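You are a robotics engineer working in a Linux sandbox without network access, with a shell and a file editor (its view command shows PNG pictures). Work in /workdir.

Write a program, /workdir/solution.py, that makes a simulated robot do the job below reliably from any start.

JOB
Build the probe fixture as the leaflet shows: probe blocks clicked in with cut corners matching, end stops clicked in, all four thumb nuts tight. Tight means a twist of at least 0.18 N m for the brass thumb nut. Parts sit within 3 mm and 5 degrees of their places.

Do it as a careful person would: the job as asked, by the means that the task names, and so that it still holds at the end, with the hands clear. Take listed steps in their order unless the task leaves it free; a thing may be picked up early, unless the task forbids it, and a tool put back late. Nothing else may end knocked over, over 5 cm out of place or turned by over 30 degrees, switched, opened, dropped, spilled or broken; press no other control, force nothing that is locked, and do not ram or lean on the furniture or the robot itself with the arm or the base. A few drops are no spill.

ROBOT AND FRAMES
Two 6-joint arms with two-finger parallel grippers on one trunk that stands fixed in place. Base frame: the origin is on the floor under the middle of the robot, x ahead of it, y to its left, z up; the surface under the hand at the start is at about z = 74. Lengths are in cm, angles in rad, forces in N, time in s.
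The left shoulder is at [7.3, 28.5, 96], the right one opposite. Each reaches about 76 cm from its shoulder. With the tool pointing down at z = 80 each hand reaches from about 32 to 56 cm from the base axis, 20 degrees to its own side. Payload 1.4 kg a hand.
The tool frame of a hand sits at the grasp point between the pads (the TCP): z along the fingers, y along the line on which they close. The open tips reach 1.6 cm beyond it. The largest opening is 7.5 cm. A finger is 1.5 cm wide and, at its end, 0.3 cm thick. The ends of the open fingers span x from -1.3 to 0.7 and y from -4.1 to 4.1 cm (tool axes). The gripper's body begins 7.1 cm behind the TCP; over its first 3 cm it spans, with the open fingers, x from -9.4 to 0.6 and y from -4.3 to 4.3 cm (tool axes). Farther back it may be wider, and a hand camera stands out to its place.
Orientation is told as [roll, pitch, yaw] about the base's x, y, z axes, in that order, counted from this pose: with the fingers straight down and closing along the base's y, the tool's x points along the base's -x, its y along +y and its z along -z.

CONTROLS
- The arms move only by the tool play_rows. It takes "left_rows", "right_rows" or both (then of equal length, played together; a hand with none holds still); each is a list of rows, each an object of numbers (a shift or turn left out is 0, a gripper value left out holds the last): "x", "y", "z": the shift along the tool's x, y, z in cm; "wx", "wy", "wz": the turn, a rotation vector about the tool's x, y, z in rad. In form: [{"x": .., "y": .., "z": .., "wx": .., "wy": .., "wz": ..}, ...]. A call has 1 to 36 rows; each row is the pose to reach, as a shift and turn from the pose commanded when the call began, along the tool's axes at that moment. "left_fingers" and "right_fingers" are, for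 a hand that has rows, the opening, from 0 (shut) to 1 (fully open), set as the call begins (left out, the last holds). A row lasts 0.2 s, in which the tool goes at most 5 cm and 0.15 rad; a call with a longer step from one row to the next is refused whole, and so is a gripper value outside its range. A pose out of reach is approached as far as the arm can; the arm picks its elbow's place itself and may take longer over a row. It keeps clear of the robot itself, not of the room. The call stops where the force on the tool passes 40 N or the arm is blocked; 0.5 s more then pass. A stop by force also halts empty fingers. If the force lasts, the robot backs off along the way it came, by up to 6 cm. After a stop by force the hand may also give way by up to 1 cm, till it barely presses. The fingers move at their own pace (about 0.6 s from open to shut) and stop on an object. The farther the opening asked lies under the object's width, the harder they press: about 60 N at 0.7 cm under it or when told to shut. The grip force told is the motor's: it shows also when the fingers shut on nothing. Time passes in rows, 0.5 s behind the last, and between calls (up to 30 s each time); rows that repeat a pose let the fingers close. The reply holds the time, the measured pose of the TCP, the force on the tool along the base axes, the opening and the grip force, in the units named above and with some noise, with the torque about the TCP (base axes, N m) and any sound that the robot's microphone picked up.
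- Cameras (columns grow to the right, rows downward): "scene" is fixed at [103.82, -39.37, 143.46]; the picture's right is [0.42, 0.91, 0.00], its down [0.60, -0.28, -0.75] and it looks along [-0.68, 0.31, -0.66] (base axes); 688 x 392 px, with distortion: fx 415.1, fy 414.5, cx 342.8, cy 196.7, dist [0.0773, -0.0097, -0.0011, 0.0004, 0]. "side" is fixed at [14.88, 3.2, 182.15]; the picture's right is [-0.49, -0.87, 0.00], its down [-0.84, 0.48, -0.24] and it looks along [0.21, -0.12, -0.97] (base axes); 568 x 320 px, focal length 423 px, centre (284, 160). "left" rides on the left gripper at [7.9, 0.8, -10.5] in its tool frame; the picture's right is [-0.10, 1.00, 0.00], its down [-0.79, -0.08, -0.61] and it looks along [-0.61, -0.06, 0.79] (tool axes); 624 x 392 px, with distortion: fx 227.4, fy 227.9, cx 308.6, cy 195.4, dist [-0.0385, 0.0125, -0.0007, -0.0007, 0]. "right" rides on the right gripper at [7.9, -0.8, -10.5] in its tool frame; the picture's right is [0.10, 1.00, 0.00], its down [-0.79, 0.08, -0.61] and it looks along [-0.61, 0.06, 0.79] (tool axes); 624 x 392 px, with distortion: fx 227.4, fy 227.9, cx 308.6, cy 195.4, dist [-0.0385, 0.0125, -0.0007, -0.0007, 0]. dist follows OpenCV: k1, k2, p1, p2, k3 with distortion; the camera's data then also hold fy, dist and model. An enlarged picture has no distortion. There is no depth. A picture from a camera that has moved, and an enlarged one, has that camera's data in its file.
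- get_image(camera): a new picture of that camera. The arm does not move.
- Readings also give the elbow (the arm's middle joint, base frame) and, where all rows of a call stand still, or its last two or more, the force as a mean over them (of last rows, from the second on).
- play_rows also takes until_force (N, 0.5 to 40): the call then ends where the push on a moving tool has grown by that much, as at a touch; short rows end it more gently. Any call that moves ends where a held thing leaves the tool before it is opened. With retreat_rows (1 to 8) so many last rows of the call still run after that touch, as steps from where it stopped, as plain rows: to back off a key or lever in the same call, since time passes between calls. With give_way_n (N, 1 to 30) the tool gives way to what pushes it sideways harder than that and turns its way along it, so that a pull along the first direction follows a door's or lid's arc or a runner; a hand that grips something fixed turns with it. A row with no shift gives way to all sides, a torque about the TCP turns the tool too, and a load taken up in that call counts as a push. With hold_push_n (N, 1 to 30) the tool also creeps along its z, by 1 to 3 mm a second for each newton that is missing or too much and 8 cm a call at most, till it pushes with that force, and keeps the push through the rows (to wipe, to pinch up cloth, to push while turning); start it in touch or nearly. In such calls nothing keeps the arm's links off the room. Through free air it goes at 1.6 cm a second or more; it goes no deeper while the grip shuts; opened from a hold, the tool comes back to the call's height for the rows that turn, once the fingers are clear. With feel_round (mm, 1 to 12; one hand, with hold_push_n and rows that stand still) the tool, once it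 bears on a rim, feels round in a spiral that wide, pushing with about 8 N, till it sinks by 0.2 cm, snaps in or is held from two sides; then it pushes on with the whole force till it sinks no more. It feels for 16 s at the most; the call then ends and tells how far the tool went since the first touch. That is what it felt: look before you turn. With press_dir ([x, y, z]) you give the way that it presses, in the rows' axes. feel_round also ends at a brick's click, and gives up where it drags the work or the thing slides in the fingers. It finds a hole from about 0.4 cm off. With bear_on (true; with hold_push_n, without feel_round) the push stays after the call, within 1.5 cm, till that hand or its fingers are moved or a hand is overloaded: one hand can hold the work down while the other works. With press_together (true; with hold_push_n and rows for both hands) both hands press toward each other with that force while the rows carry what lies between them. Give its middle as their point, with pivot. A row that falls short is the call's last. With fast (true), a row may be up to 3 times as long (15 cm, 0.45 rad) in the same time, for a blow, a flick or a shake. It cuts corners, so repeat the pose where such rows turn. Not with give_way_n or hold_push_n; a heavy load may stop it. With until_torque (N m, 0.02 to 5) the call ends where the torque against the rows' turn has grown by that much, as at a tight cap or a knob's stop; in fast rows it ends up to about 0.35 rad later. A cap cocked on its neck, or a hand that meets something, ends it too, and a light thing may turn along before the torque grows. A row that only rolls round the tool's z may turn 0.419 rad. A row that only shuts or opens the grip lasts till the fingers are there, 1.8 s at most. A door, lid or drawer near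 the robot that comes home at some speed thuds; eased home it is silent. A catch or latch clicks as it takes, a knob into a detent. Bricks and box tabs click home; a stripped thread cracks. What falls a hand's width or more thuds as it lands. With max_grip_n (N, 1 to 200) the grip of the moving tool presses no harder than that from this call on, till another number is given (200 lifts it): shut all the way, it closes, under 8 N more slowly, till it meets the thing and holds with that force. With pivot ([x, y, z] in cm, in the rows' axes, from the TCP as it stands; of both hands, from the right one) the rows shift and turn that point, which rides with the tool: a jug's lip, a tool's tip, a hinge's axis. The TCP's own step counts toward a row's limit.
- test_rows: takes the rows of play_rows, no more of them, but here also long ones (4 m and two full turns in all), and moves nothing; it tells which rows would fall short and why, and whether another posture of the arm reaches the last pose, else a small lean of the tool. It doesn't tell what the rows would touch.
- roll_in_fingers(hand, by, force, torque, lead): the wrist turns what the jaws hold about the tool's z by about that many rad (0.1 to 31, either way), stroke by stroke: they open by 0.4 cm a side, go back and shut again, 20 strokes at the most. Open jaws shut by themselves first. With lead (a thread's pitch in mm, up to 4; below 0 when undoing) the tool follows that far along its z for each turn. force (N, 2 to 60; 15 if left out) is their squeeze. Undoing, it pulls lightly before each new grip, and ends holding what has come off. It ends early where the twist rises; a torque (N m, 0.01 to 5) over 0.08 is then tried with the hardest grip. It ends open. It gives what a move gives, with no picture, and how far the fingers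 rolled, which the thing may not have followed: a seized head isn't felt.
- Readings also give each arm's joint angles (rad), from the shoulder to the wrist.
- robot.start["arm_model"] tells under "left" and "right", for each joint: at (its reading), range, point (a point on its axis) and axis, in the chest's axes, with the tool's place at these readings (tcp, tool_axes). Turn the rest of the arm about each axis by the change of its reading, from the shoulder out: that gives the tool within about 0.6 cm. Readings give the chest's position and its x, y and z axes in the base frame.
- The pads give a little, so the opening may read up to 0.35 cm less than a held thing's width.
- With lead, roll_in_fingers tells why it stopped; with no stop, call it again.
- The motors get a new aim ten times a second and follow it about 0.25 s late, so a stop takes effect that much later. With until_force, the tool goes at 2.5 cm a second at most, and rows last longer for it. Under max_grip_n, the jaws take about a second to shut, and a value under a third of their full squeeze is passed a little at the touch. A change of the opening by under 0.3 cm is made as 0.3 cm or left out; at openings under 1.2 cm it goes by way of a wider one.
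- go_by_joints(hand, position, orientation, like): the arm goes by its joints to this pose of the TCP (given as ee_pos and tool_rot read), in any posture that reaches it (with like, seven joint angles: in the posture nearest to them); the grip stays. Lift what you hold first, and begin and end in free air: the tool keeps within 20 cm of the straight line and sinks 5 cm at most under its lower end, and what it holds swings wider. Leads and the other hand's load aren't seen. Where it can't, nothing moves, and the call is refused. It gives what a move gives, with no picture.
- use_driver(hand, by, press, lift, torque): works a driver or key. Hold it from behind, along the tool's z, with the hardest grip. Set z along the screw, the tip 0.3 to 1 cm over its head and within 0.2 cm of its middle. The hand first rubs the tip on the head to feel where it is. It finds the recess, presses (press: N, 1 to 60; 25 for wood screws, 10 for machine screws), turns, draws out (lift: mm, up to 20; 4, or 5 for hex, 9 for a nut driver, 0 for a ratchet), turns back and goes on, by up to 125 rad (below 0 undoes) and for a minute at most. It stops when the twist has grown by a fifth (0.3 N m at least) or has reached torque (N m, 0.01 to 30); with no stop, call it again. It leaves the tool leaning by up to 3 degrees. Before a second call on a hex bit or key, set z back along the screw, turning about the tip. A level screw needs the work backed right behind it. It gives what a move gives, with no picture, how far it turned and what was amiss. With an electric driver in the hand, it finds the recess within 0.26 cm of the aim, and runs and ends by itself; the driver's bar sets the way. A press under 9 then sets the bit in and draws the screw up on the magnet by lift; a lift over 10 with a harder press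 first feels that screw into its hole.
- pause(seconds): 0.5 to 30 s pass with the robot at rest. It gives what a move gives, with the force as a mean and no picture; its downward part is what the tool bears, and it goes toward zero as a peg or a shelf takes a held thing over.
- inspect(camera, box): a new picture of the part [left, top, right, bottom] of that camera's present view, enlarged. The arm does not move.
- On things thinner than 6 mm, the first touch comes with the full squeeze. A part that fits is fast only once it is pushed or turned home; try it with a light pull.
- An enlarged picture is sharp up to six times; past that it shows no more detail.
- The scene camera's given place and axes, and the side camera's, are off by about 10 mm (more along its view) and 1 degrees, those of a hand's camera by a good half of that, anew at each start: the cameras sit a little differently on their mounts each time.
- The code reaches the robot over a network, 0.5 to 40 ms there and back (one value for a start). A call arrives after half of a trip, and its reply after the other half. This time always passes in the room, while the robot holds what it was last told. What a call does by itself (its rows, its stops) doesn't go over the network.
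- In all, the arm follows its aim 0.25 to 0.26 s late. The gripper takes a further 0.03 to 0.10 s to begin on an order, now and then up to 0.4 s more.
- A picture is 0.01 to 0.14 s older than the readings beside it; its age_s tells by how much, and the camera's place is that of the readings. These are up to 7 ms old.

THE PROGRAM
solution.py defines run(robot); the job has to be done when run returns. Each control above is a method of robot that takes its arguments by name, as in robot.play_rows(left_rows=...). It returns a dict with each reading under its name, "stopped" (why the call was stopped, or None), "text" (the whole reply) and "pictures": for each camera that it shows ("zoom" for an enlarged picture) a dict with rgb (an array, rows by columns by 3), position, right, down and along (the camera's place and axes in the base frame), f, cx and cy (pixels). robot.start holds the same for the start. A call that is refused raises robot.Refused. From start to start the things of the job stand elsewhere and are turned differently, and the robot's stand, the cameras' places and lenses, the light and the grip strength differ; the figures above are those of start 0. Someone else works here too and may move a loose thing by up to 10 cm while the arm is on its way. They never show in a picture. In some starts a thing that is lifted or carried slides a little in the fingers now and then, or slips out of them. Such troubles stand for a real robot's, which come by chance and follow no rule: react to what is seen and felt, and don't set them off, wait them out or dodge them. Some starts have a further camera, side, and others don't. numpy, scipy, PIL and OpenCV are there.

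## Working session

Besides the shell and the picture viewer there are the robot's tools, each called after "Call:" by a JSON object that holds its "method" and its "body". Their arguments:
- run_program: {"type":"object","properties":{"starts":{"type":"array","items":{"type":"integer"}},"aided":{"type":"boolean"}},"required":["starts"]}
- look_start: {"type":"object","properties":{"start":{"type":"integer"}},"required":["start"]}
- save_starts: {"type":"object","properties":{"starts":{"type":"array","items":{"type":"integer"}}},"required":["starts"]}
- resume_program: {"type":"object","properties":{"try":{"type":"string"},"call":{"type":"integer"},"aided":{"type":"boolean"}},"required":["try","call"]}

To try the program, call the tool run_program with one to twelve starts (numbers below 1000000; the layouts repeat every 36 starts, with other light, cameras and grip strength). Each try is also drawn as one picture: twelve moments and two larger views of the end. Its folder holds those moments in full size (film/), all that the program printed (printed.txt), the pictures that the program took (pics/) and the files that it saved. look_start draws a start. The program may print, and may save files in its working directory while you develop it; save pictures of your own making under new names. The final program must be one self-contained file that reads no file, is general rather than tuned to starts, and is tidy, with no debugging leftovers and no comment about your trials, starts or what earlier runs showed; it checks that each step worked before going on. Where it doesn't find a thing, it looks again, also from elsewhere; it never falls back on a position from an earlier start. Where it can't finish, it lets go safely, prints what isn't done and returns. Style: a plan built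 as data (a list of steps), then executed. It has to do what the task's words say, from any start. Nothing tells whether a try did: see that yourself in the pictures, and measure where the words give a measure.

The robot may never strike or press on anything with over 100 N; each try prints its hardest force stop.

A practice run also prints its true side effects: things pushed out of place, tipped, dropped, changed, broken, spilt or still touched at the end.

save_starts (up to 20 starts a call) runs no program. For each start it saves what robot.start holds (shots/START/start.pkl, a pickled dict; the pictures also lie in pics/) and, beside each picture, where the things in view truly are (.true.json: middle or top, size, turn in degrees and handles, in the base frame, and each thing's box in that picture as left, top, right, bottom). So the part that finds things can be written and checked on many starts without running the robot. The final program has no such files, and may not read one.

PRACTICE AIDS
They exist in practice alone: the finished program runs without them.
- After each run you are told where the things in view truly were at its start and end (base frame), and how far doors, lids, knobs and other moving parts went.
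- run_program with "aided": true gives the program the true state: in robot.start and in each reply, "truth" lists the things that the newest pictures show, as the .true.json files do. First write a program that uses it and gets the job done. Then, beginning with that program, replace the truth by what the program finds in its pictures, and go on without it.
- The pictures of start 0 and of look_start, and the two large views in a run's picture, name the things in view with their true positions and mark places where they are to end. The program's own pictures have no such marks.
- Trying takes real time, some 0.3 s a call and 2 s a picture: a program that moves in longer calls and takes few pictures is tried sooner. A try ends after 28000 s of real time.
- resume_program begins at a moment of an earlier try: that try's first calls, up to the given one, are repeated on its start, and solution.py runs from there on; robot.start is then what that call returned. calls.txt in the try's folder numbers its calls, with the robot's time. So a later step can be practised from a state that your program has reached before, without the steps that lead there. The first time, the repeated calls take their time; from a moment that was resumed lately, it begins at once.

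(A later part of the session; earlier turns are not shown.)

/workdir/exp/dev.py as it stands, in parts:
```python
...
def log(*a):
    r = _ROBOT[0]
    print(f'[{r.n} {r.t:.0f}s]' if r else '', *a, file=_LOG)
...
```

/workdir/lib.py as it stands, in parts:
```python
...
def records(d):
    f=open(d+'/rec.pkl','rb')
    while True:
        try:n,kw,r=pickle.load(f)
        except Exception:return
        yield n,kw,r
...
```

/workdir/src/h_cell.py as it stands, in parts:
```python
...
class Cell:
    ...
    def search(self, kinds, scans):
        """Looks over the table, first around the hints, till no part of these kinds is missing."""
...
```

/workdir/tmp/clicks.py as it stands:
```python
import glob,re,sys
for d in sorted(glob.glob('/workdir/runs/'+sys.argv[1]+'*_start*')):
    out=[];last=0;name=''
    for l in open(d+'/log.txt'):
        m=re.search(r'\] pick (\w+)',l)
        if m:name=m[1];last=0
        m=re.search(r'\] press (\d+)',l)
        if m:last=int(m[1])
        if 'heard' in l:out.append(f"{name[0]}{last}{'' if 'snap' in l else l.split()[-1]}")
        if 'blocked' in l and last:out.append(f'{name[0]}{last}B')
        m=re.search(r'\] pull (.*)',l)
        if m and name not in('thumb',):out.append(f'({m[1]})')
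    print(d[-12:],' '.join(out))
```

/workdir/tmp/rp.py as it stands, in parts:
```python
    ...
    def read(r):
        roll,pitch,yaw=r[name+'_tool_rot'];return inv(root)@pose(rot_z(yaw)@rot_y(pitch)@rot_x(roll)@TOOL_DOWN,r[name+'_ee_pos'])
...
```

```bash
cd /workdir && python3 tmp/clicks.py 041 | cut -c1-260; grep -E "TROUBLE|Traceback|SLID|stopped" runs/041*/log.txt | grep -v "torque\|blocked" | sed 's/runs.041_start//;s/.log.txt//' | cut -c1-190
```

```text
041_start109 g17 b23 y10 r23B r28B r33 r33B e0 e17 e10 e17
041_start110 g17 b28 b28B y17 r23 r23B e0 e17 e0 e10
041_start113 g23 b28 y28 r23 e10 e10 e23 e23
041_start114 (0.68) g23 b28 y17 r28 e10 e23 e17 e17
041_start116 g17 b17 y23 r23 e23 e17 e0 e28 e28B
041_start118 g23 b23 y28B y33B (0.68) y28B y33B (0.14) r10 e17 e17 e28 e28B e23B e28 e28B
041_start119 g17 b17 y17 r23 r23B e23 e0 e23 e23B e17
041_start120 g28B g33B (0.7) g10 b23 y23 y23B r17 e23 e17 e23 e10
041_start121 g23 b17 y23 y23B r10 e17 e23 e0 e0
041_start122 g17 b17 y17 r23 e10 e23 e10 e17
041_start130 g23 b17 y28 y28B r23 e0 e17 e28 e28B e17
041_start140 g23 b17 y17 r10 e23 e28pop (0.66) e17 e23 e23B e17 e23B e28B e33B (0.56) e28B e33B (0.78) e28B e33B (0.76) e0
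109:[579 748s] TROUBLE lay the floating plate on the springs - the floating plate is not where it was
109:[596 766s] SLID [ 0.18  0.03 -0.51  0.09 -0.08 -0.19]
109:[600 771s] SLID [ 0.04 -0.03 -0.01 -0.03  0.01  0.01]
109:[605 774s] SLID [ 0.03  0.02  0.04 -0.03 -0.16  0.06]
109:[616 787s] SLID [-0.    0.01 -0.01  0.06 -0.04  0.01]
109:[627 799s] SLID [ 0.01  0.02 -0.    0.08  0.04  0.01]
109:[638 811s] SLID [-0.01  0.01 -0.03  0.01 -0.01 -0.  ]
109:[649 823s] SLID [ 0.01 -0.01  0.02  0.01 -0.07  0.02]
109:[659 834s] SLID [ 0.   -0.02 -0.01 -0.03 -0.01  0.02]
109:[670 846s] SLID [ 0.    0.02  0.01  0.04 -0.06 -0.02]
109:[680 856s] SLID [ 0.02 -0.01 -0.   -0.05 -0.09  0.04]
109:[959 1317s] SLID [ 2.25  0.07  2.33  0.09 -0.32 -0.07]
110:[363 529s] SLID [-4.1   0.03 -3.66  0.   -0.09 -0.  ]
110:[409 587s] SLID [-1.84 -0.01 -2.97 -0.   -0.23  0.  ]
110:[621 861s] SLID [-1.41 -0.08 -0.05 -0.03 -0.15 -0.01]
110:[626 872s] SLID [-0.01 -0.04 -0.02 -0.04 -0.03 -0.07]
110:[631 875s] SLID [ 0.01  0.01 -0.01  0.02 -0.01 -0.01]
110:[941 1499s] stopped stopped in row 6 (left hand): the held thing left the tool; the commanded pose is now the measured one []
110:[942 1500s] TROUBLE tighten a thumb nut on the near left post - the thumb nut is not where it was
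110:[1294 2175s] SLID [-0.93  0.1  -1.46 -0.01 -0.63  0.02]
113:[296 411s] SLID [-2.04 -0.03 -2.71  0.    0.01 -0.  ]
113:[574 776s] SLID [-0.46 -0.07 -0.01  0.15 -0.15 -0.06]
113:[578 781s] SLID [ 0.03  0.03  0.01  0.    0.01 -0.05]
113:[583 785s] SLID [ 0.01 -0.05  0.02 -0.09 -0.08 -0.02]
113:[593 796s] SLID [-0.01  0.   -0.01  0.05  0.09 -0.15]
114:[282 405s] TROUBLE put a spring on the far left post - the spring is not where it was
114:[309 456s] SLID [-1.2   0.12 -3.49 -0.02 -0.34 -0.  ]
114:[394 564s] TROUBLE put a spring on the far right post - the spring doesn't lie as it did
114:[415 608s] SLID [-0.96 -0.01 -2.84  0.   -0.2  -0.  ]
114:[460 655s] TROUBLE put a spring on the near left post - the spring is not where it was
114:[632 856s] TROUBLE put a spring on the near right post - the spring is not where it was
114:[696 942s] SLID [ 0.59  0.07  0.06  0.22 -0.01 -0.12]
114:[700 947s] SLID [ 0.04  0.08 -0.01  0.07  0.02 -0.01]
114:[705 951s] SLID [ 0.01  0.01 -0.01 -0.02 -0.07  0.01]
114:[1032 1591s] TROUBLE tighten a thumb nut on the far right post - the nut doesn't catch on its thread
116:[299 429s] SLID [-0.95  0.02 -2.51 -0.   -0.27 -0.  ]
116:[346 497s] SLID [-1.17  0.11 -2.98 -0.02 -0.06  0.  ]
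116:[454 613s] TROUBLE put a spring on the near left post - the spring is not where it was
116:[697 921s] TROUBLE put a spring on the near right post - the spring doesn't go over the posts
116:[726 969s] SLID [-1.52  0.08 -3.96 -0.01 -0.17  0.  ]
116:[799 1049s] SLID [ 0.2   0.06 -0.22  0.08  0.16  0.04]
116:[803 1055s] SLID [ 0.03 -0.02  0.04 -0.04  0.03 -0.02]
116:[808 1059s] SLID [ 0.01 -0.01 -0.03  0.   -0.02  0.  ]
116:[819 1071s] SLID [ 0.   -0.01  0.   -0.01 -0.08 -0.03]
118:[317 447s] SLID [ 1.64  0.04  1.22 -0.01 -0.86  0.04]
118:[360 512s] SLID [-0.93  0.14 -2.44 -0.03 -0.38 -0.  ]
118:[395 553s] TROUBLE put a spring on the far right post - the spring is not where it was
118:[576 772s] TROUBLE put a spring on the far right post - the spring doesn't go over the posts
118:[605 815s] SLID [-1.73  0.01 -2.79 -0.    0.05  0.  ]
118:[812 1081s] SLID [-1.04 -0.04 -3.    0.01 -0.28 -0.  ]
118:[863 1138s] SLID [-0.71 -0.06 -0.33  0.02  0.03  0.03]
118:[867 1143s] SLID [ 0.08  0.01 -0.04 -0.    0.01 -0.03]
118:[872 1147s] SLID [ 0.01  0.    0.    0.   -0.04 -0.01]
118:[892 1178s] SLID [-0.8  -0.08 -1.44  0.01 -0.33 -0.01]
118:[1462 2331s] SLID [-0.64  0.06 -1.55 -0.02 -0.07  0.02]
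119:[455 634s] SLID [-1.63 -0.   -2.69 -0.   -0.19 -0.  ]
119:[716 954s] SLID [ 0.54 -0.1   0.52 -0.03  0.07  0.12]
119:[720 958s] SLID [-0.03  0.   -0.03  0.01  0.01  0.02]
119:[725 962s] SLID [-0.    0.01  0.02  0.02  0.04  0.02]
119:[735 973s] SLID [ 0.    0.01 -0.   -0.02 -0.    0.02]
119:[746 985s] SLID [-0.01 -0.   -0.01  0.    0.06  0.03]
119:[756 996s] SLID [-0.02 -0.   -0.01  0.    0.03  0.02]
119:[778 1029s] SLID [-0.99  0.13 -1.18 -0.07 -0.04  0.05]
120:[405 558s] SLID [-2.82  0.01 -3.22  0.   -0.08  0.  ]
120:[549 732s] SLID [-1.01 -0.1  -3.59  0.01 -1.42 -0.  ]
120:[641 833s] SLID [ 2.43  0.12  0.53 -0.19  0.17 -0.  ]
120:[645 841s] SLID [ 0.04  0.03 -0.13  0.03 -0.06 -0.06]
120:[650 845s] SLID [ 0.03  0.01  0.06  0.02 -0.14  0.  ]
120:[661 857s] SLID [-0.06  0.03 -0.04  0.3   0.11 -0.25]
120:[672 869s] SLID [ 0.    0.04 -0.    0.23  0.11 -0.13]
120:[684 882s] SLID [-0.08  0.02 -0.06  0.17  0.22 -0.12]
120:[696 896s] SLID [ 0.02 -0.    0.03 -0.02 -0.04  0.04]
120:[707 908s] SLID [ 0.01 -0.02 -0.02  0.01  0.01 -0.01]
120:[717 918s] SLID [-0.01 -0.   -0.   -0.09  0.03  0.03]
120:[727 928s] SLID [ 0.   -0.01  0.03 -0.07  0.01  0.04]
121:[220 329s] SLID [-1.59 -0.1  -1.68  0.08 -0.57 -0.19]
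121:[337 494s] SLID [-2.17 -0.07 -1.84 -0.    0.26  0.  ]
121:[474 643s] TROUBLE put a spring on the far right post - the spring is not where it was
121:[527 720s] SLID [-1.8   0.03 -2.42 -0.   -0.12  0.  ]
121:[747 991s] TROUBLE lay the floating plate on the springs - the floating plate is not where it was
121:[766 1012s] SLID [-0.49  0.09  0.01 -0.07 -0.06 -0.38]
121:[770 1018s] SLID [-0.12  0.03  0.03  0.    0.05 -0.02]
121:[775 1022s] SLID [-0.06  0.   -0.07  0.05  0.18  0.04]
121:[785 1032s] SLID [ 0.01  0.02 -0.13  0.06  0.04  0.04]
121:[797 1046s] SLID [-0.01 -0.01  0.1   0.03  0.04  0.03]
121:[809 1059s] SLID [-0.01  0.02  0.01  0.02  0.02  0.01]
121:[820 1071s] SLID [ 0.03 -0.    0.05 -0.   -0.02  0.01]
121:[832 1084s] SLID [-0.02 -0.    0.    0.04  0.08  0.01]
121:[843 1096s] SLID [-0.04  0.03 -0.06  0.02  0.05  0.02]
121:[854 1108s] SLID [ 0.01 -0.01  0.04 -0.02 -0.03  0.  ]
121:[865 1120s] SLID [-0.   -0.01  0.   -0.    0.01 -0.  ]
121:[877 1133s] SLID [-0.01 -0.    0.   -0.1  -0.09 -0.03]
121:[888 1145s] SLID [ 0.   -0.02 -0.02  0.06  0.1   0.02]
121:[899 1157s] SLID [ 0.04  0.01  0.1  -0.06 -0.18 -0.02]
121:[912 1172s] SLID [ 0.01 -0.   -0.04 -0.05 -0.03 -0.  ]
121:[922 1182s] SLID [-0.02 -0.01 -0.07  0.05  0.11  0.02]
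121:[928 1190s] TROUBLE lay the floating plate on the springs - the floating plate doesn't go over the posts
121:[950 1216s] SLID [ 1.09  0.13  0.55 -0.07 -0.07 -0.19]
121:[954 1220s] SLID [-0.15  0.02 -0.02 -0.01  0.14 -0.03]
121:[959 1224s] SLID [ 0.01  0.   -0.02  0.05  0.08  0.02]
121:[970 1236s] SLID [ 0.03 -0.02  0.07  0.05 -0.01 -0.03]
121:[981 1247s] SLID [-0.01 -0.01  0.01  0.    0.01 -0.02]
121:[992 1259s] SLID [ 0.02  0.    0.02  0.03  0.02 -0.  ]
121:[1002 1270s] SLID [-0.04  0.03 -0.08 -0.01  0.04 -0.  ]
121:[1013 1282s] SLID [ 0.02 -0.02  0.01  0.   -0.04 -0.02]
121:[1025 1295s] SLID [-0.   -0.   -0.   -0.05 -0.08 -0.  ]
121:[1037 1309s] SLID [ 0.01  0.02 -0.16  0.02  0.06 -0.  ]
121:[1049 1322s] SLID [ 0.05 -0.02  0.2   0.01 -0.13 -0.02]
121:[1059 1332s] SLID [-0.04  0.01 -0.05  0.02  0.07  0.01]
121:[1069 1343s] SLID [-0.04 -0.   -0.06  0.    0.05  0.02]
121:[1080 1355s] SLID [ 0.02  0.01  0.01  0.01 -0.06 -0.01]
121:[1091 1366s] SLID [ 0.02  0.01  0.02  0.   -0.08 -0.01]
121:[1101 1377s] SLID [-0.   -0.02  0.03  0.02  0.04  0.02]
121:[1107 1385s] TROUBLE lay the floating plate on the springs - the floating plate doesn't go over the posts
121:[1128 1409s] SLID [-0.51  0.13  0.29 -0.11 -0.1  -0.28]
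121:[1132 1414s] SLID [-0.12 -0.   -0.01 -0.04  0.1  -0.03]
121:[1137 1418s] SLID [ 0.01 -0.    0.01  0.04  0.05  0.01]
121:[1149 1431s] SLID [-0.03 -0.    0.02  0.08  0.1   0.02]
121:[1159 1441s] SLID [ 0.    0.02 -0.03  0.04 -0.01 -0.  ]
121:[1170 1454s] SLID [ 0.01  0.01 -0.07  0.03  0.01  0.  ]
121:[1181 1466s] SLID [ 0.02 -0.02  0.13  0.02 -0.09 -0.  ]
121:[1191 1476s] SLID [-0.    0.    0.   -0.03 -0.03 -0.01]
121:[1202 1488s] SLID [-0.02  0.01 -0.16  0.04  0.12  0.03]
121:[1213 1500s] SLID [ 0.02 -0.02  0.16 -0.04 -0.14 -0.02]
121:[1224 1512s] SLID [-0.    0.01 -0.08 -0.02  0.   -0.  ]
121:[1235 1524s] SLID [-0.   -0.    0.04 -0.02 -0.07 -0.02]
121:[1245 1534s] SLID [-0.01  0.   -0.1   0.02  0.06  0.01]
121:[1256 1546s] SLID [ 0.02  0.02 -0.13  0.05  0.02  0.01]
121:[1268 1559s] SLID [ 0.   -0.02  0.21  0.03  0.01  0.01]
121:[1279 1571s] SLID [-0.    0.04 -0.09  0.03  0.05  0.03]
121:[1284 1578s] TROUBLE lay the floating plate on the springs - the floating plate doesn't go over the posts
121:[1305 1602s] SLID [-0.37  0.14 -0.42 -0.22  0.06 -0.21]
121:[1309 1608s] SLID [-0.09 -0.04  0.03 -0.06  0.04 -0.05]
121:[1314 1611s] SLID [-0.04  0.01 -0.05  0.06  0.14  0.02]
121:[1324 1621s] SLID [-0.03  0.02 -0.06  0.11  0.12 -0.  ]
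121:[1335 1633s] SLID [-0.03  0.02  0.02  0.13  0.14  0.01]
121:[1347 1647s] SLID [ 0.02  0.   -0.01 -0.01 -0.07 -0.03]
121:[1357 1657s] SLID [ 0.03  0.01 -0.02  0.02  0.01  0.  ]
121:[1368 1669s] SLID [-0.03  0.03 -0.11  0.05  0.09  0.01]
121:[1380 1683s] SLID [-0.01  0.    0.08  0.03  0.01  0.  ]
121:[1392 1696s] SLID [-0.   -0.02  0.07 -0.04 -0.03 -0.01]
121:[1402 1707s] SLID [-0.02 -0.   -0.05 -0.03  0.01 -0.  ]
121:[1413 1719s] SLID [0.01 0.   0.04 0.02 0.01 0.01]
121:[1424 1731s] SLID [-0.03  0.01 -0.13 -0.02 -0.   -0.01]
121:[1435 1743s] SLID [ 0.02 -0.01  0.1   0.01 -0.04 -0.01]
121:[1445 1753s] SLID [0.03 0.   0.02 0.06 0.04 0.01]
121:[1455 1764s] SLID [-0.03 -0.01 -0.   -0.03 -0.   -0.01]
121:[1462 1774s] TROUBLE lay the floating plate on the springs - the floating plate doesn't go over the posts
121:[1483 1798s] SLID [-0.18  0.14 -0.04 -0.24 -0.05 -0.11]
121:[1487 1802s] SLID [-0.19 -0.   -0.08 -0.01  0.17 -0.05]
121:[1492 1806s] SLID [ 0.06 -0.02  0.06  0.07  0.03  0.  ]
121:[1502 1816s] SLID [-0.04  0.01 -0.01  0.08  0.02 -0.05]
121:[1513 1828s] SLID [-0.    0.03 -0.09  0.1   0.1  -0.01]
121:[1525 1842s] SLID [ 0.01 -0.02  0.12  0.02 -0.07 -0.03]
121:[1536 1854s] SLID [-0.04  0.01 -0.05  0.01  0.03 -0.02]
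121:[1546 1864s] SLID [ 0.03  0.    0.02  0.02 -0.01  0.01]
121:[1557 1876s] SLID [-0.01  0.01 -0.04 -0.01 -0.03 -0.02]
121:[1569 1889s] SLID [ 0.01 -0.02  0.08 -0.07 -0.11 -0.04]
121:[1580 1901s] SLID [ 0.   -0.   -0.02  0.    0.   -0.01]
121:[1590 1911s] SLID [-0.    0.   -0.06  0.04  0.04  0.01]
121:[1601 1923s] SLID [-0.02  0.01  0.    0.08  0.17  0.05]
121:[1613 1936s] SLID [-0.03  0.01 -0.01  0.01 -0.03 -0.  ]
121:[1625 1950s] SLID [-0.01 -0.   -0.03  0.03  0.09  0.02]
121:[1635 1960s] SLID [-0.01  0.01  0.02  0.02  0.01  0.01]
121:[1641 1968s] TROUBLE lay the floating plate on the springs - the floating plate doesn't go over the posts
121:[1662 1992s] SLID [ 0.69  0.16  0.47  0.07 -0.04 -0.03]
121:[1666 1997s] SLID [-0.12  0.04 -0.03  0.01  0.11 -0.03]
121:[1671 2000s] SLID [ 0.03 -0.01 -0.02  0.03  0.05 -0.  ]
121:[1682 2012s] SLID [ 0.01 -0.02  0.05 -0.05 -0.07 -0.09]
121:[1693 2024s] SLID [ 0.02  0.01 -0.09  0.06 -0.03 -0.02]
121:[1705 2038s] SLID [-0.02  0.    0.02  0.    0.   -0.03]
121:[1717 2051s] SLID [-0.02 -0.03  0.15 -0.01 -0.03 -0.02]
121:[1727 2062s] SLID [ 0.   -0.   -0.03  0.01 -0.01 -0.01]
121:[1738 2074s] SLID [-0.   -0.01  0.   -0.02 -0.01  0.  ]
121:[1748 2084s] SLID [ 0.01 -0.   -0.04 -0.02 -0.06 -0.01]
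121:[1759 2096s] SLID [-0.    0.01 -0.03  0.05  0.1   0.02]
121:[1771 2109s] SLID [-0.03  0.   -0.02 -0.04 -0.02 -0.02]
121:[1782 2121s] SLID [ 0.01 -0.   -0.    0.01  0.01 -0.  ]
121:[1792 2131s] SLID [ 0.03 -0.02  0.12 -0.08 -0.14 -0.02]
121:[2572 3562s] SLID [-1.45 -0.03 -1.8  -0.02  0.13  0.01]
122:[311 420s] SLID [-1.75  0.04 -2.3  -0.   -0.02  0.  ]
122:[413 561s] SLID [-1.11 -0.15 -2.94  0.03 -0.08 -0.  ]
122:[506 694s] SLID [-0.34  0.08 -0.39 -0.01  0.08 -0.27]
122:[510 701s] SLID [ 0.05  0.04 -0.03  0.02 -0.01 -0.03]
122:[515 704s] SLID [ 0.02  0.   -0.02  0.01 -0.01 -0.01]
122:[1135 1921s] SLID [-1.11  0.   -1.04  0.01 -0.06 -0.01]
122:[1163 1961s] SLID [-1.11  0.01 -1.15  0.02 -0.4  -0.03]
122:[1392 2254s] TROUBLE click in end stop 3 - the end stop doesn't go into its socket
130:[240 340s] TROUBLE click in the yellow probe block - the yellow probe block is not where it was
130:[354 518s] SLID [ 0.57 -0.13  2.36  0.03  1.5  -0.05]
130:[567 811s] SLID [-1.06 -0.02 -2.67 -0.    0.09  0.  ]
130:[606 855s] SLID [-0.1  -0.24 -0.45 -0.28 -0.01  0.06]
130:[611 868s] SLID [-0.02  0.03 -0.    0.02 -0.01 -0.06]
130:[616 871s] SLID [ 0.01  0.02 -0.01  0.03 -0.01 -0.02]
130:[1269 2158s] TROUBLE tighten a thumb nut on the near right post - the nut doesn't catch on its thread
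130:[1472 2532s] TROUBLE tighten a thumb nut on the near right post - the nut doesn't catch on its thread
140:[401 560s] SLID [-2.97 -0.03 -3.4  -0.   -0.17  0.  ]
140:[455 625s] SLID [ 2.   -0.01  1.97  0.    0.07 -0.  ]
140:[460 631s] SLID [-3.96 -0.21 -3.98  0.01 -1.13 -0.02]
140:[490 666s] TROUBLE put a spring on the near left post - the spring is not where it was
140:[608 812s] SLID [-2.23  0.04 -2.41 -0.   -0.08  0.  ]
140:[714 928s] TROUBLE lay the floating plate on the springs - the floating plate is not where it was
140:[731 947s] stopped stopped in row 6 (left hand): the held thing left the tool; the commanded pose is now the measured one []
140:[732 948s] TROUBLE lay the floating plate on the springs - the floating plate is not where it was
140:[750 967s] SLID [ 0.25 -0.08 -0.15  0.31  0.32 -0.17]
140:[754 972s] SLID [ 2.9  -0.02  5.51 -0.23 -1.22 -0.03]
140:[759 976s] SLID [-0.01 -0.   -0.01 -0.01 -0.03 -0.01]
140:[1605 2400s] SLID [-1.89 -0.03 -1.91  0.01 -0.76 -0.01]
140:[1621 2419s] stopped stopped in row 11 (left hand): the force on the tool passed its limit at 40 N (the readings are from after the stop); the commanded pose is now the measured one []
140:[1858 2749s] SLID [-1.27  0.16 -0.88 -0.    0.3   0.04]
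140:[1933 2855s] TROUBLE click in end stop 4 - the end stop didn't click in
```

```bash
cd /workdir && grep -n "pick yellow" runs/041_start118/log.txt; awk '/pick yellow/{c++} c>=2' runs/041_start118/log.txt | grep -vE "displacement|identify|CPU|marks" | head -50 | cut -c1-170; echo; awk '/pick green/{c++} c>=1' runs/041_start120/log.txt | grep -vE "displacement|identify|CPU|marks" | head -32 | cut -c1-170
```

```text
143:[210 292s] pick yellow probe block right cost 4.6 open 4.1 lean 14 rest None 
173:[268 370s] pick yellow probe block left cost 12.6 open 5.2 lean 23 rest None 
[268 370s] pick yellow probe block left cost 12.6 open 5.2 lean 23 rest None 
[274 381s] see yellow probe block [-0.81 -0.12  0.69  0.04 -0.32  0.31] m 0.93 n 111 fill 0.99
[279 388s] down [0.67 0.03 0.35]
[280 390s] gripped 3.36 3.4 [-0.4  -0.08 -3.85]
[281 392s] press 10 [ 2.7  -1.97  4.48] [ 2.9 -1.1  2.4]
[282 395s] press 17 [ 2.67 -1.98  4.44] [-7.2  5.9  3.1]
[283 397s] press 23 [ 2.67 -2.07  4.44] [ 5.1 -1.4  2.2]
[284 400s] press 28 [ 2.75 -1.9   4.44] [ 1.8 -1.7  3.1]
[285 402s] stopped stopped in row 7 (left hand): the arm was blocked; the commanded pose is now the measured one []
[286 402s] press 33 [ 2.69 -2.03  4.49] [-6.   3.9  1.5]
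[287 404s] stopped stopped in row 7 (left hand): the arm was blocked; the commanded pose is now the measured one []
[288 405s] press 38 [ 2.72 -1.97  4.47] [-4.1  1.6  0. ]
[291 408s] pull 0.14
[296 412s] see yellow probe block [-0.35 -0.1   1.98  0.01 -0.79 -0.41] m 0.90 n 108 fill 0.99
[296 412s] DONE click in the yellow probe block
[296 412s] SNAP 3 call 296
[306 432s] keyed red probe block 0 [-0.  0.  1.]
[306 432s] pick red probe block right cost 5.9 open 4.4 lean 45 rest None 
[310 438s] see red probe block [ 1.84  2.31  2.74  0.45 -0.04 -0.2 ] m 0.96 n 113 fill 0.89
[314 444s] down [-0.53 -0.44  0.74]
[315 445s] gripped 2.5 2.6 [-0.23 -0.24  0.83]
[317 447s] see red probe block [-0.05  0.09 -1.91  0.86  0.03 -0.02] m 0.65 n 49 fill 0.89
[317 447s] SLID [ 1.64  0.04  1.22 -0.01 -0.86  0.04]
[318 447s] goal 1.1 [0.4 0.4 0.4] lean 44 slack 0.34
[329 459s] above [-0.11 -0.23 -0.12] [ 0.97 -0.66 12.03]
[331 462s] touched [0. 0.] [ 0.72 -2.39  0.23]
[332 465s] press 10 [3.36 1.12 4.82] [4.  0.8 3.6]
[333 467s] heard snap
[333 467s] press 17 [3.34 1.1  4.7 ] [4.  2.9 2.3]
[339 472s] see red probe block [0.06 0.1  0.32 0.29 0.05 0.1 ] m 0.95 n 69 fill 0.72
[339 472s] DONE click in the red probe block
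[339 472s] SNAP 4 call 339
[347 479s] pick spring left cost 1.5 open 3.2 lean 7 rest None 
[353 500s] see spring [-0.14  0.05 -0.12  0.06 -0.02 -0.03] m 0.47 n 34 fill 0.80
[357 506s] down [ 0.18 -0.19  1.21]
[358 509s] gripped 1.34 1.4 [ 0.42  0.98 -0.02]
[360 512s] see spring [ 1.39  0.15  2.26  0.03 -0.38 -0.  ] m 0.60 n 12 fill 0.90
[360 512s] SLID [-0.93  0.14 -2.44 -0.03 -0.38 -0.  ]
[361 512s] goal 0.2 [0.23 0.4  0.4 ] lean 8 slack 0.25
[371 523s] above [ 0.08 -0.21 -0.02] [-0.03  0.13 32.46]
[373 526s] touched [0. 0.] [-1.07  0.55 21.17]
[374 528s] lowered [-0.34  0.09 12.54]
[375 529s] lowered [-0.28  0.32  4.82]
[376 531s] lowered [ 0.76 -0.96 -1.04]
[381 537s] see spring [-1.32  1.17  0.84  0.71 -0.35 -0.25] m 0.85 n 55 fill 0.89
[385 540s] see spring [-0.61 -1.83 -0.12  0.34  1.02 -0.01] m 0.34 n 22 fill 0.77
[385 540s] DONE put a spring on the far left post
[385 540s] SNAP 5 call 385
[395 553s] TROUBLE put a spring on the far right post - the spring is not where it was
[401 560s] heat spring 0.53 [ 10.4 -41.6   1.2]

[130 184s] pick green probe block right cost 6.5 open 4.4 lean 45 rest None 
[134 188s] see green probe block [-0.97  0.7  -0.31  0.14 -0.04 -0.14] m 0.86 n 121 fill 0.88
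[140 196s] down [-1.14 -2.3  -0.08]
[141 197s] gripped 2.48 2.6 [-1.04  0.2  -1.76]
[143 199s] see green probe block [ 0.01  0.18  0.65  0.77  0.05 -0.  ] m 0.69 n 46 fill 0.74
[143 199s] goal 1.7 [0.09 0.34 0.4 ] lean 45 slack 0.64
[153 211s] above [-0.06  0.31 -0.18] [-0.06  0.01 11.66]
[155 213s] touched [0. 0.] [ 0.09 -1.99  0.9 ]
[156 216s] press 10 [-3.27 -2.71  4.4 ] [-6.3 -1.   3.6]
[157 218s] press 17 [-3.23 -2.74  4.39] [-8.2 -2.   3.4]
[158 221s] press 23 [-3.33 -2.59  4.32] [-1.6  0.   1. ]
[159 224s] press 28 [-3.37 -2.51  4.34] [4.9 0.1 1.8]
[160 226s] stopped stopped in row 9 (right hand): the arm was blocked (hand on something outside); the commanded pose is now the measured one []
[161 227s] press 33 [-3.29 -2.58  4.4 ] [4.  0.2 0.6]
[162 229s] stopped stopped in row 9 (right hand): the arm was blocked (hand on something outside); the commanded pose is now the measured one []
[163 230s] press 38 [-3.27 -2.59  4.53] [3.4 0.4 0. ]
[166 233s] pull 0.7
[169 237s] pick green probe block right cost 12.2 open 5.2 lean 23 rest None 
[173 243s] see green probe block [ 0.68  0.2   0.52  0.06  0.   -0.53] m 0.79 n 94 fill 0.89
[178 251s] down [0.32 0.48 1.71]
[179 252s] gripped 3.31 3.4 [ 0.22 -0.39  0.73]
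[180 254s] press 10 [-3.72 -1.85  4.9 ] [-5.3 -4.9  3.2]
[181 257s] heard snap
[181 257s] press 17 [-3.75 -1.86  4.81] [-2.4 -1.1  2.4]
[187 261s] see green probe block [ 0.27  0.15  1.1  -0.04 -1.09 -0.34] m 0.80 n 95 fill 0.89
[187 261s] DONE click in the green probe block
[187 261s] SNAP 1 call 187
[187 261s] keyed blue probe block 0 [-0.  0.  1.]
[187 261s] pick blue probe block right cost 6.3 open 5.2 lean 22 rest None 
[191 266s] see blue probe block [ 0.78  0.94  0.96  0.21 -0.27  0.25] m 0.95 n 113 fill 0.88
[195 272s] down [ 0.06 -0.03  0.58]
[196 273s] gripped 3.28 3.4 [-0.45 -0.23  0.07]
```

```bash
cd /workdir && sed -n 143,173p runs/041_start118/log.txt | grep -vE "displacement|identify|CPU|marks" | cut -c1-170; python3 - <<'E'
exec(open('/workdir/lib.py').read())
for i,(n,kw,r) in enumerate(records('/workdir/runs/041_start118')):
    if 255<=i<=292 and n!='inspect':
        a='left' if 'left_rows' in kw or kw.get('hand')=='left' else 'right'
        print(i,n[:4],a,len(kw.get(a+'_rows',[])),r['t'],r[a+'_ee_pos'],r[a+'_force'],r[a+'_gripper_width'],(r['stopped'] or '')[:60])
    if i==285:print(r['text'])
    if i>292:break
E
rm -f tmp/a.png; cat pv.py | head -20; ls runs/041_start118/v02[5-9]*
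```

```text
[210 292s] pick yellow probe block right cost 4.6 open 4.1 lean 14 rest None 
[214 299s] see yellow probe block [-0.67 -0.44 -0.6   0.32  0.54 -0.26] m 0.67 n 101 fill 0.93
[219 307s] down [ 0.53  0.46 -0.6 ]
[220 308s] gripped 3.3 3.4 [-0.37 -0.46 -1.98]
[222 310s] see yellow probe block [-0.21 -0.13 -0.81  0.03  1.26 -0.  ] m 0.59 n 58 fill 0.94
[222 310s] goal 3.4 [0.14 0.14 0.14] lean 30 slack 0.47
[234 326s] above [-0.05 -0.1   0.08] [ 0.08  0.55 10.92]
[236 328s] touched [0. 0.] [0.7  0.38 3.82]
[243 335s] above [-0.05  0.34 -0.05] [ 0.18 -1.15 13.39]
[245 337s] touched [0. 0.] [1.6  1.46 8.66]
[252 344s] above [-0.25  0.08  0.1 ] [ 0.63  0.31 12.45]
[254 346s] touched [1.3 0. ] [0.45 0.62 3.35]
[255 349s] press 10 [ 2.36 -1.85  4.8 ] [2.2 2.3 0.1]
[256 351s] press 17 [ 2.4  -1.93  4.75] [-6.2 -4.1  2.8]
[257 354s] press 23 [ 2.51 -2.1   4.72] [-8.3 -4.6  2.1]
[258 357s] press 28 [ 2.49 -2.07  4.73] [-4.9 -3.   2.8]
[259 359s] stopped stopped in row 7 (right hand): the arm was blocked; the commanded pose is now the measured one []
[260 360s] press 33 [ 2.54 -2.04  4.95] [-2.9 -1.3  0.8]
[261 362s] stopped stopped in row 8 (right hand): the arm was blocked; the commanded pose is now the measured one []
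[262 363s] press 38 [ 2.4  -1.88  4.89] [5.1 4.4 1. ]
[265 366s] pull 0.68
[268 370s] pick yellow probe block left cost 12.6 open 5.2 lean 23 rest None 
255 play right 9 348.8 [52.47, 1.81, 79.12] [2.2, 2.3, 0.1] 3.3 
256 play right 9 351.1 [52.51, 1.73, 79.07] [-6.2, -4.1, 2.8] 3.3 
257 play right 11 354.1 [52.62, 1.56, 79.03] [-8.3, -4.6, 2.1] 3.3 
258 play right 13 357.2 [52.6, 1.59, 79.05] [-4.9, -3.0, 2.8] 3.3 
259 play right 13 359.1 [52.49, 1.77, 79.05] [-4.2, -3.3, 3.0] 3.3 stopped in row 7 (right hand): the arm was blocked; the comm
260 go_b right 0 359.9 [52.65, 1.62, 79.27] [-2.9, -1.3, 0.8] 3.3 
261 play right 16 362.0 [52.53, 1.66, 79.02] [-4.8, -4.7, 1.8] 3.3 stopped in row 8 (right hand): the arm was blocked; the comm
262 go_b right 0 362.8 [52.51, 1.78, 79.22] [5.1, 4.4, 1.0] 3.3 
263 play right 3 363.9 [52.5, 1.75, 79.23] [3.2, 2.7, 2.6] 3.3 
264 play right 3 365.1 [52.5, 1.73, 79.2] [-2.4, -3.2, 0.5] 3.3 
265 play right 3 366.2 [52.49, 1.62, 79.88] [6.1, 4.8, -1.8] 3.3 
266 play right 3 367.4 [52.61, 1.64, 79.29] [0.3, 0.4, 0.9] 3.3 
267 play right 1 368.3 [52.52, 1.66, 79.17] [-0.5, 0.3, 0.2] 4.0 
268 play right 5 369.9 [52.53, 1.54, 83.98] [1.1, 1.6, -0.5] 4.0 
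269 play right 19 375.0 [34.66, -42.44, 100.23] [3.0, -0.7, -0.4] 4.0 
270 go_b right 0 375.8 [34.68, -42.43, 100.19] [-1.2, 1.1, -0.6] 4.0 
271 play left 19 380.1 [52.96, 0.48, 83.52] [5.0, -3.5, -0.5] 5.18 
272 go_b left 0 380.9 [52.94, 0.45, 83.61] [-5.5, 3.3, -1.0] 5.18 
275 play left 3 382.2 [52.76, 0.36, 81.97] [1.4, -1.8, 0.8] 5.18 
276 play left 5 383.8 [52.82, 0.38, 81.56] [2.4, -1.5, 0.1] 5.18 
277 play left 5 385.3 [52.75, 0.3, 80.25] [-4.3, 3.6, 0.8] 5.18 
278 play left 5 386.9 [52.91, 0.31, 79.34] [4.3, -3.1, -0.7] 5.18 
279 play left 5 388.5 [52.84, 0.4, 79.18] [1.0, -0.5, 0.3] 5.18 
280 play left 1 389.9 [52.73, 0.39, 78.76] [-0.6, 0.3, 0.0] 3.36 
281 play left 9 392.3 [52.68, 0.39, 78.72] [2.9, -1.1, 2.4] 3.36 
282 play left 9 394.6 [52.65, 0.38, 78.68] [-7.2, 5.9, 3.1] 3.36 
283 play left 9 397.1 [52.65, 0.29, 78.68] [5.1, -1.4, 2.2] 3.36 
284 play left 11 399.8 [52.73, 0.46, 78.68] [1.8, -1.7, 3.1] 3.36 
285 play left 11 401.6 [52.62, 0.29, 78.68] [-2.5, 2.1, 2.3] 3.36 stopped in row 7 (left hand): the arm was blocked; the comma
t: 401.6
left_ee_pos: [52.62, 0.29, 78.68]
left_tool_rot: [-0.031, -0.429, 0.033]
left_force: [-2.5, 2.1, 2.3]
left_wrist_torque: [-0.02, -0.18, 0.13]
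left_gripper_width: 3.36
left_gripper_force: 53.2
left_joint angles: [0.59, 1.086, 0.0, 0.958, 0.724, 1.791, 0.574]
left_elbow: [27.11, 15.91, 108.31]
right_ee_pos: [34.68, -42.43, 100.2]
right_tool_rot: [-0.011, -0.234, -0.503]
right_force: [0.2, 0.9, 1.1]
right_wrist_torque: [-0.02, 0.0, -0.01]
right_gripper_width: 4.0
right_gripper_force: 0.0
right_joint angles: [-0.403, 0.11, 0.0, 1.607, 1.192, 1.604, 0.096]
right_elbow: [10.51, -31.91, 122.2]
left joints allow a turn about the tool's z of: [2.618, -1.396]
chest position: [-0.01, 0.0, 96.0]
chest axes: [[1.0, 0.0, 0.0001], [0.0, 1.0, 0.0], [-0.0001, 0.0, 1.0]]
stops so far: 3
stopped in row 7 (left hand): the arm was blocked; the commanded pose is now the measured one
286 go_b left 0 402.4 [52.67, 0.33, 78.73] [-6.0, 3.9, 1.5] 3.36 
287 play left 13 404.2 [52.59, 0.3, 78.66] [-7.5, 5.6, 0.3] 3.36 stopped in row 7 (left hand): the arm was blocked; the comma
288 go_b left 0 404.9 [52.69, 0.39, 78.72] [-4.1, 1.6, 0.0] 3.36 
289 play left 3 406.1 [52.69, 0.39, 78.72] [1.7, -0.4, 1.0] 3.36 
290 play left 3 407.2 [52.68, 0.39, 78.71] [-4.4, 2.7, -0.2] 3.36 
291 play left 3 408.4 [52.7, 0.42, 78.85] [-2.9, 3.7, -5.6] 3.36 
292 play left 3 409.5 [52.73, 0.43, 78.77] [2.1, -1.6, 1.4] 3.36 
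#!/usr/bin/env python3
"""pv.py height cols run:call,call... : tiles chosen v*.jpg"""
import sys,glob,os,cv2,numpy as np
H,cols=int(sys.argv[1]),int(sys.argv[2]);ims=[]
for a in sys.argv[3:]:
    d,cs=a.split(':')
    for c in cs.split(','):
        lo,hi=(map(int,c.split('-')) if '-' in c else (int(c),int(c)))
        ims+=[cv2.imread(f) for f in sorted(glob.glob(f'/workdir/runs/{d}/v*.jpg')) if lo<=int(os.path.basename(f)[1:5])<=hi]
if os.path.exists('/workdir/tmp/a.png'):os.remove('/workdir/tmp/a.png')
ims=[cv2.resize(i,(int(i.shape[1]*H/i.shape[0]),H),interpolation=cv2.INTER_AREA if H<i.shape[0] else cv2.INTER_CUBIC) for i in ims[:40]]
W=H*cols;rows=[];x=W
for i in ims:
    if x+i.shape[1]>W:rows.append(np.zeros((H,W,3),np.uint8));x=0
    rows[-1][:,x:x+i.shape[1]]=i;x+=i.shape[1]
cv2.imwrite('/workdir/tmp/a.png',np.vstack(rows))
runs/041_start118/v0250_0080.jpg
runs/041_start118/v0273_0081.jpg
runs/041_start118/v0274_0082.jpg
runs/041_start118/v0295_0083.jpg
runs/041_start118/v0296_0084.jpg
runs/041_start118/v0299_0085.jpg
```

```bash
cd /workdir && rm -f tmp/a.png; ./pv.py 400 3 041_start118:274,296,299-305,338,339
```

```text
(no output)
```

View /workdir/tmp/a.png

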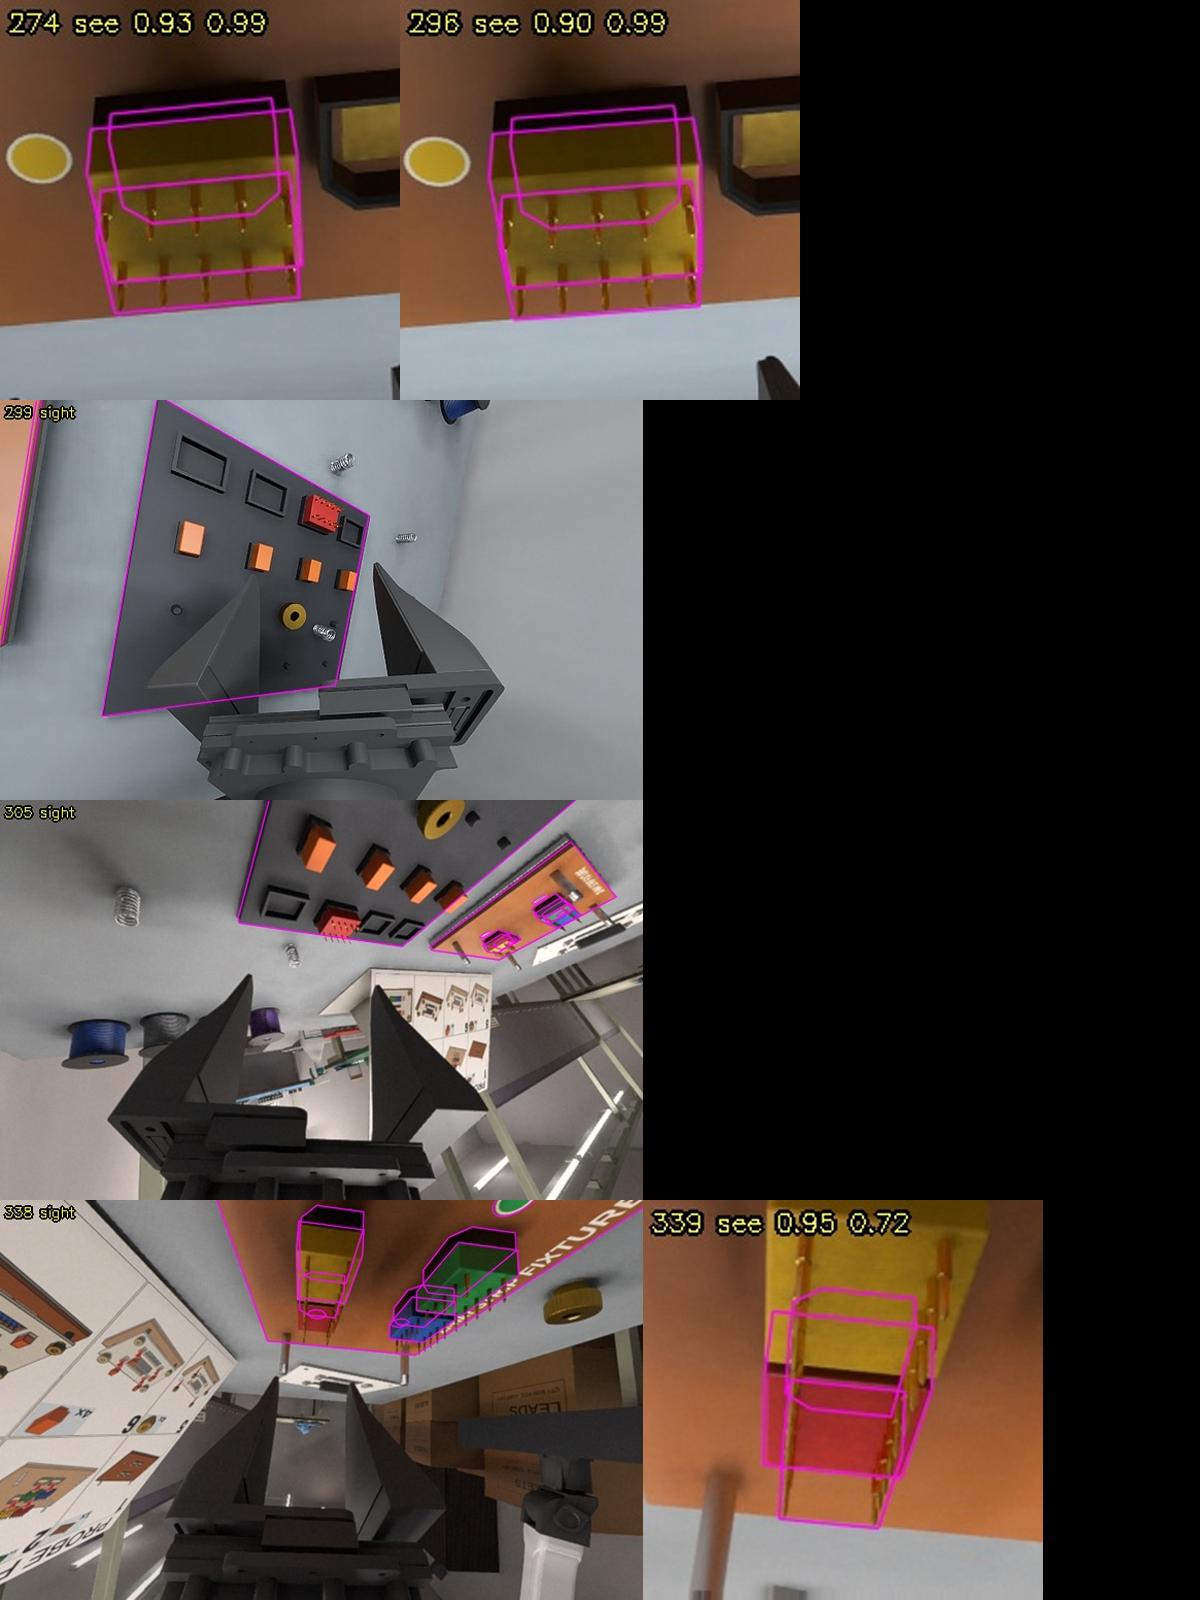

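```bash
cd /workdir && cat > tmp/gaps.py <<'E'
import glob,re,sys
rows=[]
for d in sorted(glob.glob('/workdir/runs/'+sys.argv[1]+'*_start*')):
    cur=None
    for l in open(d+'/log.txt'):
        m=re.search(r'\[(\d+) .*\] pick (\w+).* (left|right) cost (\S+) .*lean (\d+)',l)
        if m:
            cur=dict(d=d[-3:],call=m[1],name=m[2],lean=m[5],gap=None,f=0,snap=0,t=[],sl=0);rows.append(cur)
        if not cur:continue
        m=re.search(r'gripped (\S+) (\S+) \[(.*)\]',l)
        if m:cur['w']=(m[1],m[2]);cur['dz']=float(m[3].split()[2])
        m=re.search(r'goal \S+ \[ ?(\S+).*lean (\d+)',l)
        if m:cur['gap']=float(m[1]);cur['lean']=m[2]
        m=re.search(r'touched \[.*\] \[(.*)\]',l)
        if m:cur['t'].append(float(m[1].split()[2]))
        m=re.search(r'press (\d+)',l)
        if m:cur['f']=int(m[1])
        if 'heard snap' in l:cur['snap']=1
        if 'outside' in l:cur['sl']='OUT'
for k in ('gbyr','e'):
  for r in sorted([r for r in rows if r['name'][0] in k and (r['f'] or r['snap'])],key=lambda r:(r['snap'],-r['f']))[:int(sys.argv[2])]:print(r['d'],r['call'],r['name'],'lean',r['lean'],'w',*r['w'],'dz',r['dz'],'gap',r['gap'],'touch',r['t'],'F',r['f'],'snap'*r['snap'],r['sl'] or '')
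  print()
E
python3 tmp/gaps.py 041 26
```

```text
114 106 green lean 22 w 3.31 3.4 dz -2.63 gap 0.16 touch [1.19] F 38  
118 210 yellow lean 30 w 3.3 3.4 dz -1.98 gap 0.14 touch [3.82, 8.66, 3.35] F 38  
118 268 yellow lean 23 w 3.36 3.4 dz -3.85 gap None touch [] F 38  
120 130 green lean 45 w 2.48 2.6 dz -1.76 gap 0.09 touch [0.9] F 38  OUT
109 232 red lean 38 w 3.3 3.4 dz 0.44 gap 0.06 touch [1.13] F 38 snap 
110 193 blue lean 23 w 2.52 2.6 dz -0.79 gap 0.27 touch [1.7] F 33 snap 
113 149 blue lean 0 w 2.51 2.6 dz -1.77 gap 0.4 touch [1.27] F 33 snap 
113 201 yellow lean 0 w 2.51 2.6 dz 0.31 gap 0.4 touch [0.8] F 33 snap 
114 161 blue lean 0 w 2.5 2.6 dz 0.79 gap 0.4 touch [1.97] F 33 snap 
114 240 red lean 15 w 2.51 2.6 dz 0.56 gap 0.4 touch [1.22] F 33 snap 
130 266 yellow lean 23 w 3.3 3.4 dz 0.57 gap 0.34 touch [1.34] F 33 snap 
109 145 blue lean 23 w 3.31 3.4 dz -1.95 gap 0.03 touch [1.55] F 28 snap 
110 305 red lean 37 w 2.52 2.6 dz 0.4 gap 0.26 touch [1.27] F 28 snap 
113 114 green lean 38 w 2.51 2.6 dz 0.12 gap 0.22 touch [3.37] F 28 snap 
113 244 red lean 8 w 2.51 2.6 dz 0.43 gap 0.4 touch [1.05] F 28 snap 
114 142 green lean 8 w 3.31 3.4 dz 1.52 gap None touch [] F 28 snap 
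116 202 yellow lean 8 w 2.5 2.6 dz -0.74 gap 0.36 touch [8.02, 3.5] F 28 snap 
116 253 red lean 15 w 2.5 2.6 dz 0.66 gap 0.4 touch [2.02] F 28 snap 
118 102 green lean 38 w 2.5 2.6 dz 0.98 gap 0.34 touch [7.26, 6.99, 6.46, 3.13] F 28 snap 
118 163 blue lean 23 w 2.78 2.6 dz -2.62 gap 0.14 touch [0.7] F 28 snap 
119 288 red lean 23 w 3.31 3.4 dz -0.17 gap 0.06 touch [6.57, 5.98] F 28 snap 
120 187 blue lean 23 w 3.28 3.4 dz 0.07 gap 0.06 touch [2.81] F 28 snap 
120 224 yellow lean 30 w 3.31 3.4 dz -0.52 gap 0.25 touch [1.13] F 28 snap 
121 94 green lean 15 w 3.3 3.4 dz -0.79 gap 0.28 touch [1.64] F 28 snap 
121 237 yellow lean 30 w 3.3 3.4 dz 0.43 gap 0.29 touch [1.25] F 28 snap 
122 256 red lean 30 w 2.5 2.6 dz 0.34 gap 0.33 touch [2.1] F 28 snap 

140 1847 end lean 53 w 1.18 1.3 dz -0.71 gap 0.11 touch [3.05] F 38  
140 1886 end lean 22 w 1.22 1.3 dz 0.11 gap None touch [] F 38  
140 1911 end lean 22 w 1.22 1.3 dz -0.43 gap None touch [] F 38  
116 1478 end lean 23 w 1.21 1.3 dz -1.22 gap 0.38 touch [-0.06] F 33 snap 
118 1516 end lean 23 w 1.22 1.3 dz 0.75 gap 0.4 touch [0.24] F 33 snap 
118 1559 end lean 45 w 1.22 1.3 dz -0.07 gap 0.36 touch [3.46] F 33 snap 
130 1688 end lean 23 w 1.2 1.3 dz 0.09 gap 0.4 touch [0.36] F 33 snap 
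113 1241 end lean 60 w 2.01 2.1 dz 0.15 gap 0.37 touch [4.53] F 28 snap 
113 1284 end lean 15 w 1.19 1.3 dz -0.98 gap 0.4 touch [-0.39] F 28 snap 
114 1504 end lean 8 w 2.02 2.1 dz -0.13 gap 0.4 touch [0.11] F 28 snap 
116 1347 end lean 0 w 2.02 2.1 dz -0.61 gap 0.4 touch [3.81, 0.86] F 28 snap 
119 1433 end lean 53 w 1.21 1.3 dz -0.34 gap 0.35 touch [2.38] F 28 snap 
119 1510 end lean 53 w 1.21 1.3 dz 0.14 gap 0.35 touch [0.5] F 28 snap 
120 1421 end lean 8 w 2.02 2.1 dz -2.01 gap 0.4 touch [0.05] F 28 snap 
120 1506 end lean 30 w 1.19 1.3 dz 0.73 gap 0.4 touch [1.7] F 28 snap 
121 2561 end lean 30 w 1.22 1.3 dz 0.3 gap 0.26 touch [3.87, 1.1] F 28 snap 
122 1063 end lean 23 w 1.2 1.3 dz -0.13 gap 0.4 touch [0.7] F 28 snap 
140 1594 end lean 44 w 1.52 1.3 dz -2.16 gap 0.03 touch [3.43] F 28 snap 
140 1686 end lean 38 w 1.18 1.3 dz 0.91 gap 0.4 touch [5.81, 6.25, 6.03, 5.95, 1.83] F 28 snap 
109 1448 end lean 30 w 1.2 1.3 dz -1.09 gap 0.33 touch [2.54] F 23 snap 
109 1539 end lean 45 w 1.24 1.3 dz 0.05 gap 0.39 touch [1.29] F 23 snap 
110 1283 end lean 30 w 2.0 2.1 dz 0.25 gap 0.3 touch [1.58] F 23 snap 
114 1545 end lean 0 w 2.0 2.1 dz -1.06 gap 0.4 touch [-0.12] F 23 snap 
114 1585 end lean 23 w 1.21 1.3 dz -0.27 gap 0.4 touch [0.41] F 23 snap 
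116 1398 end lean 8 w 1.21 1.3 dz 0.08 gap 0.4 touch [0.43] F 23 snap 
118 1451 end lean 7 w 1.98 2.1 dz -0.26 gap 0.4 touch [1.6] F 23 snap 
```

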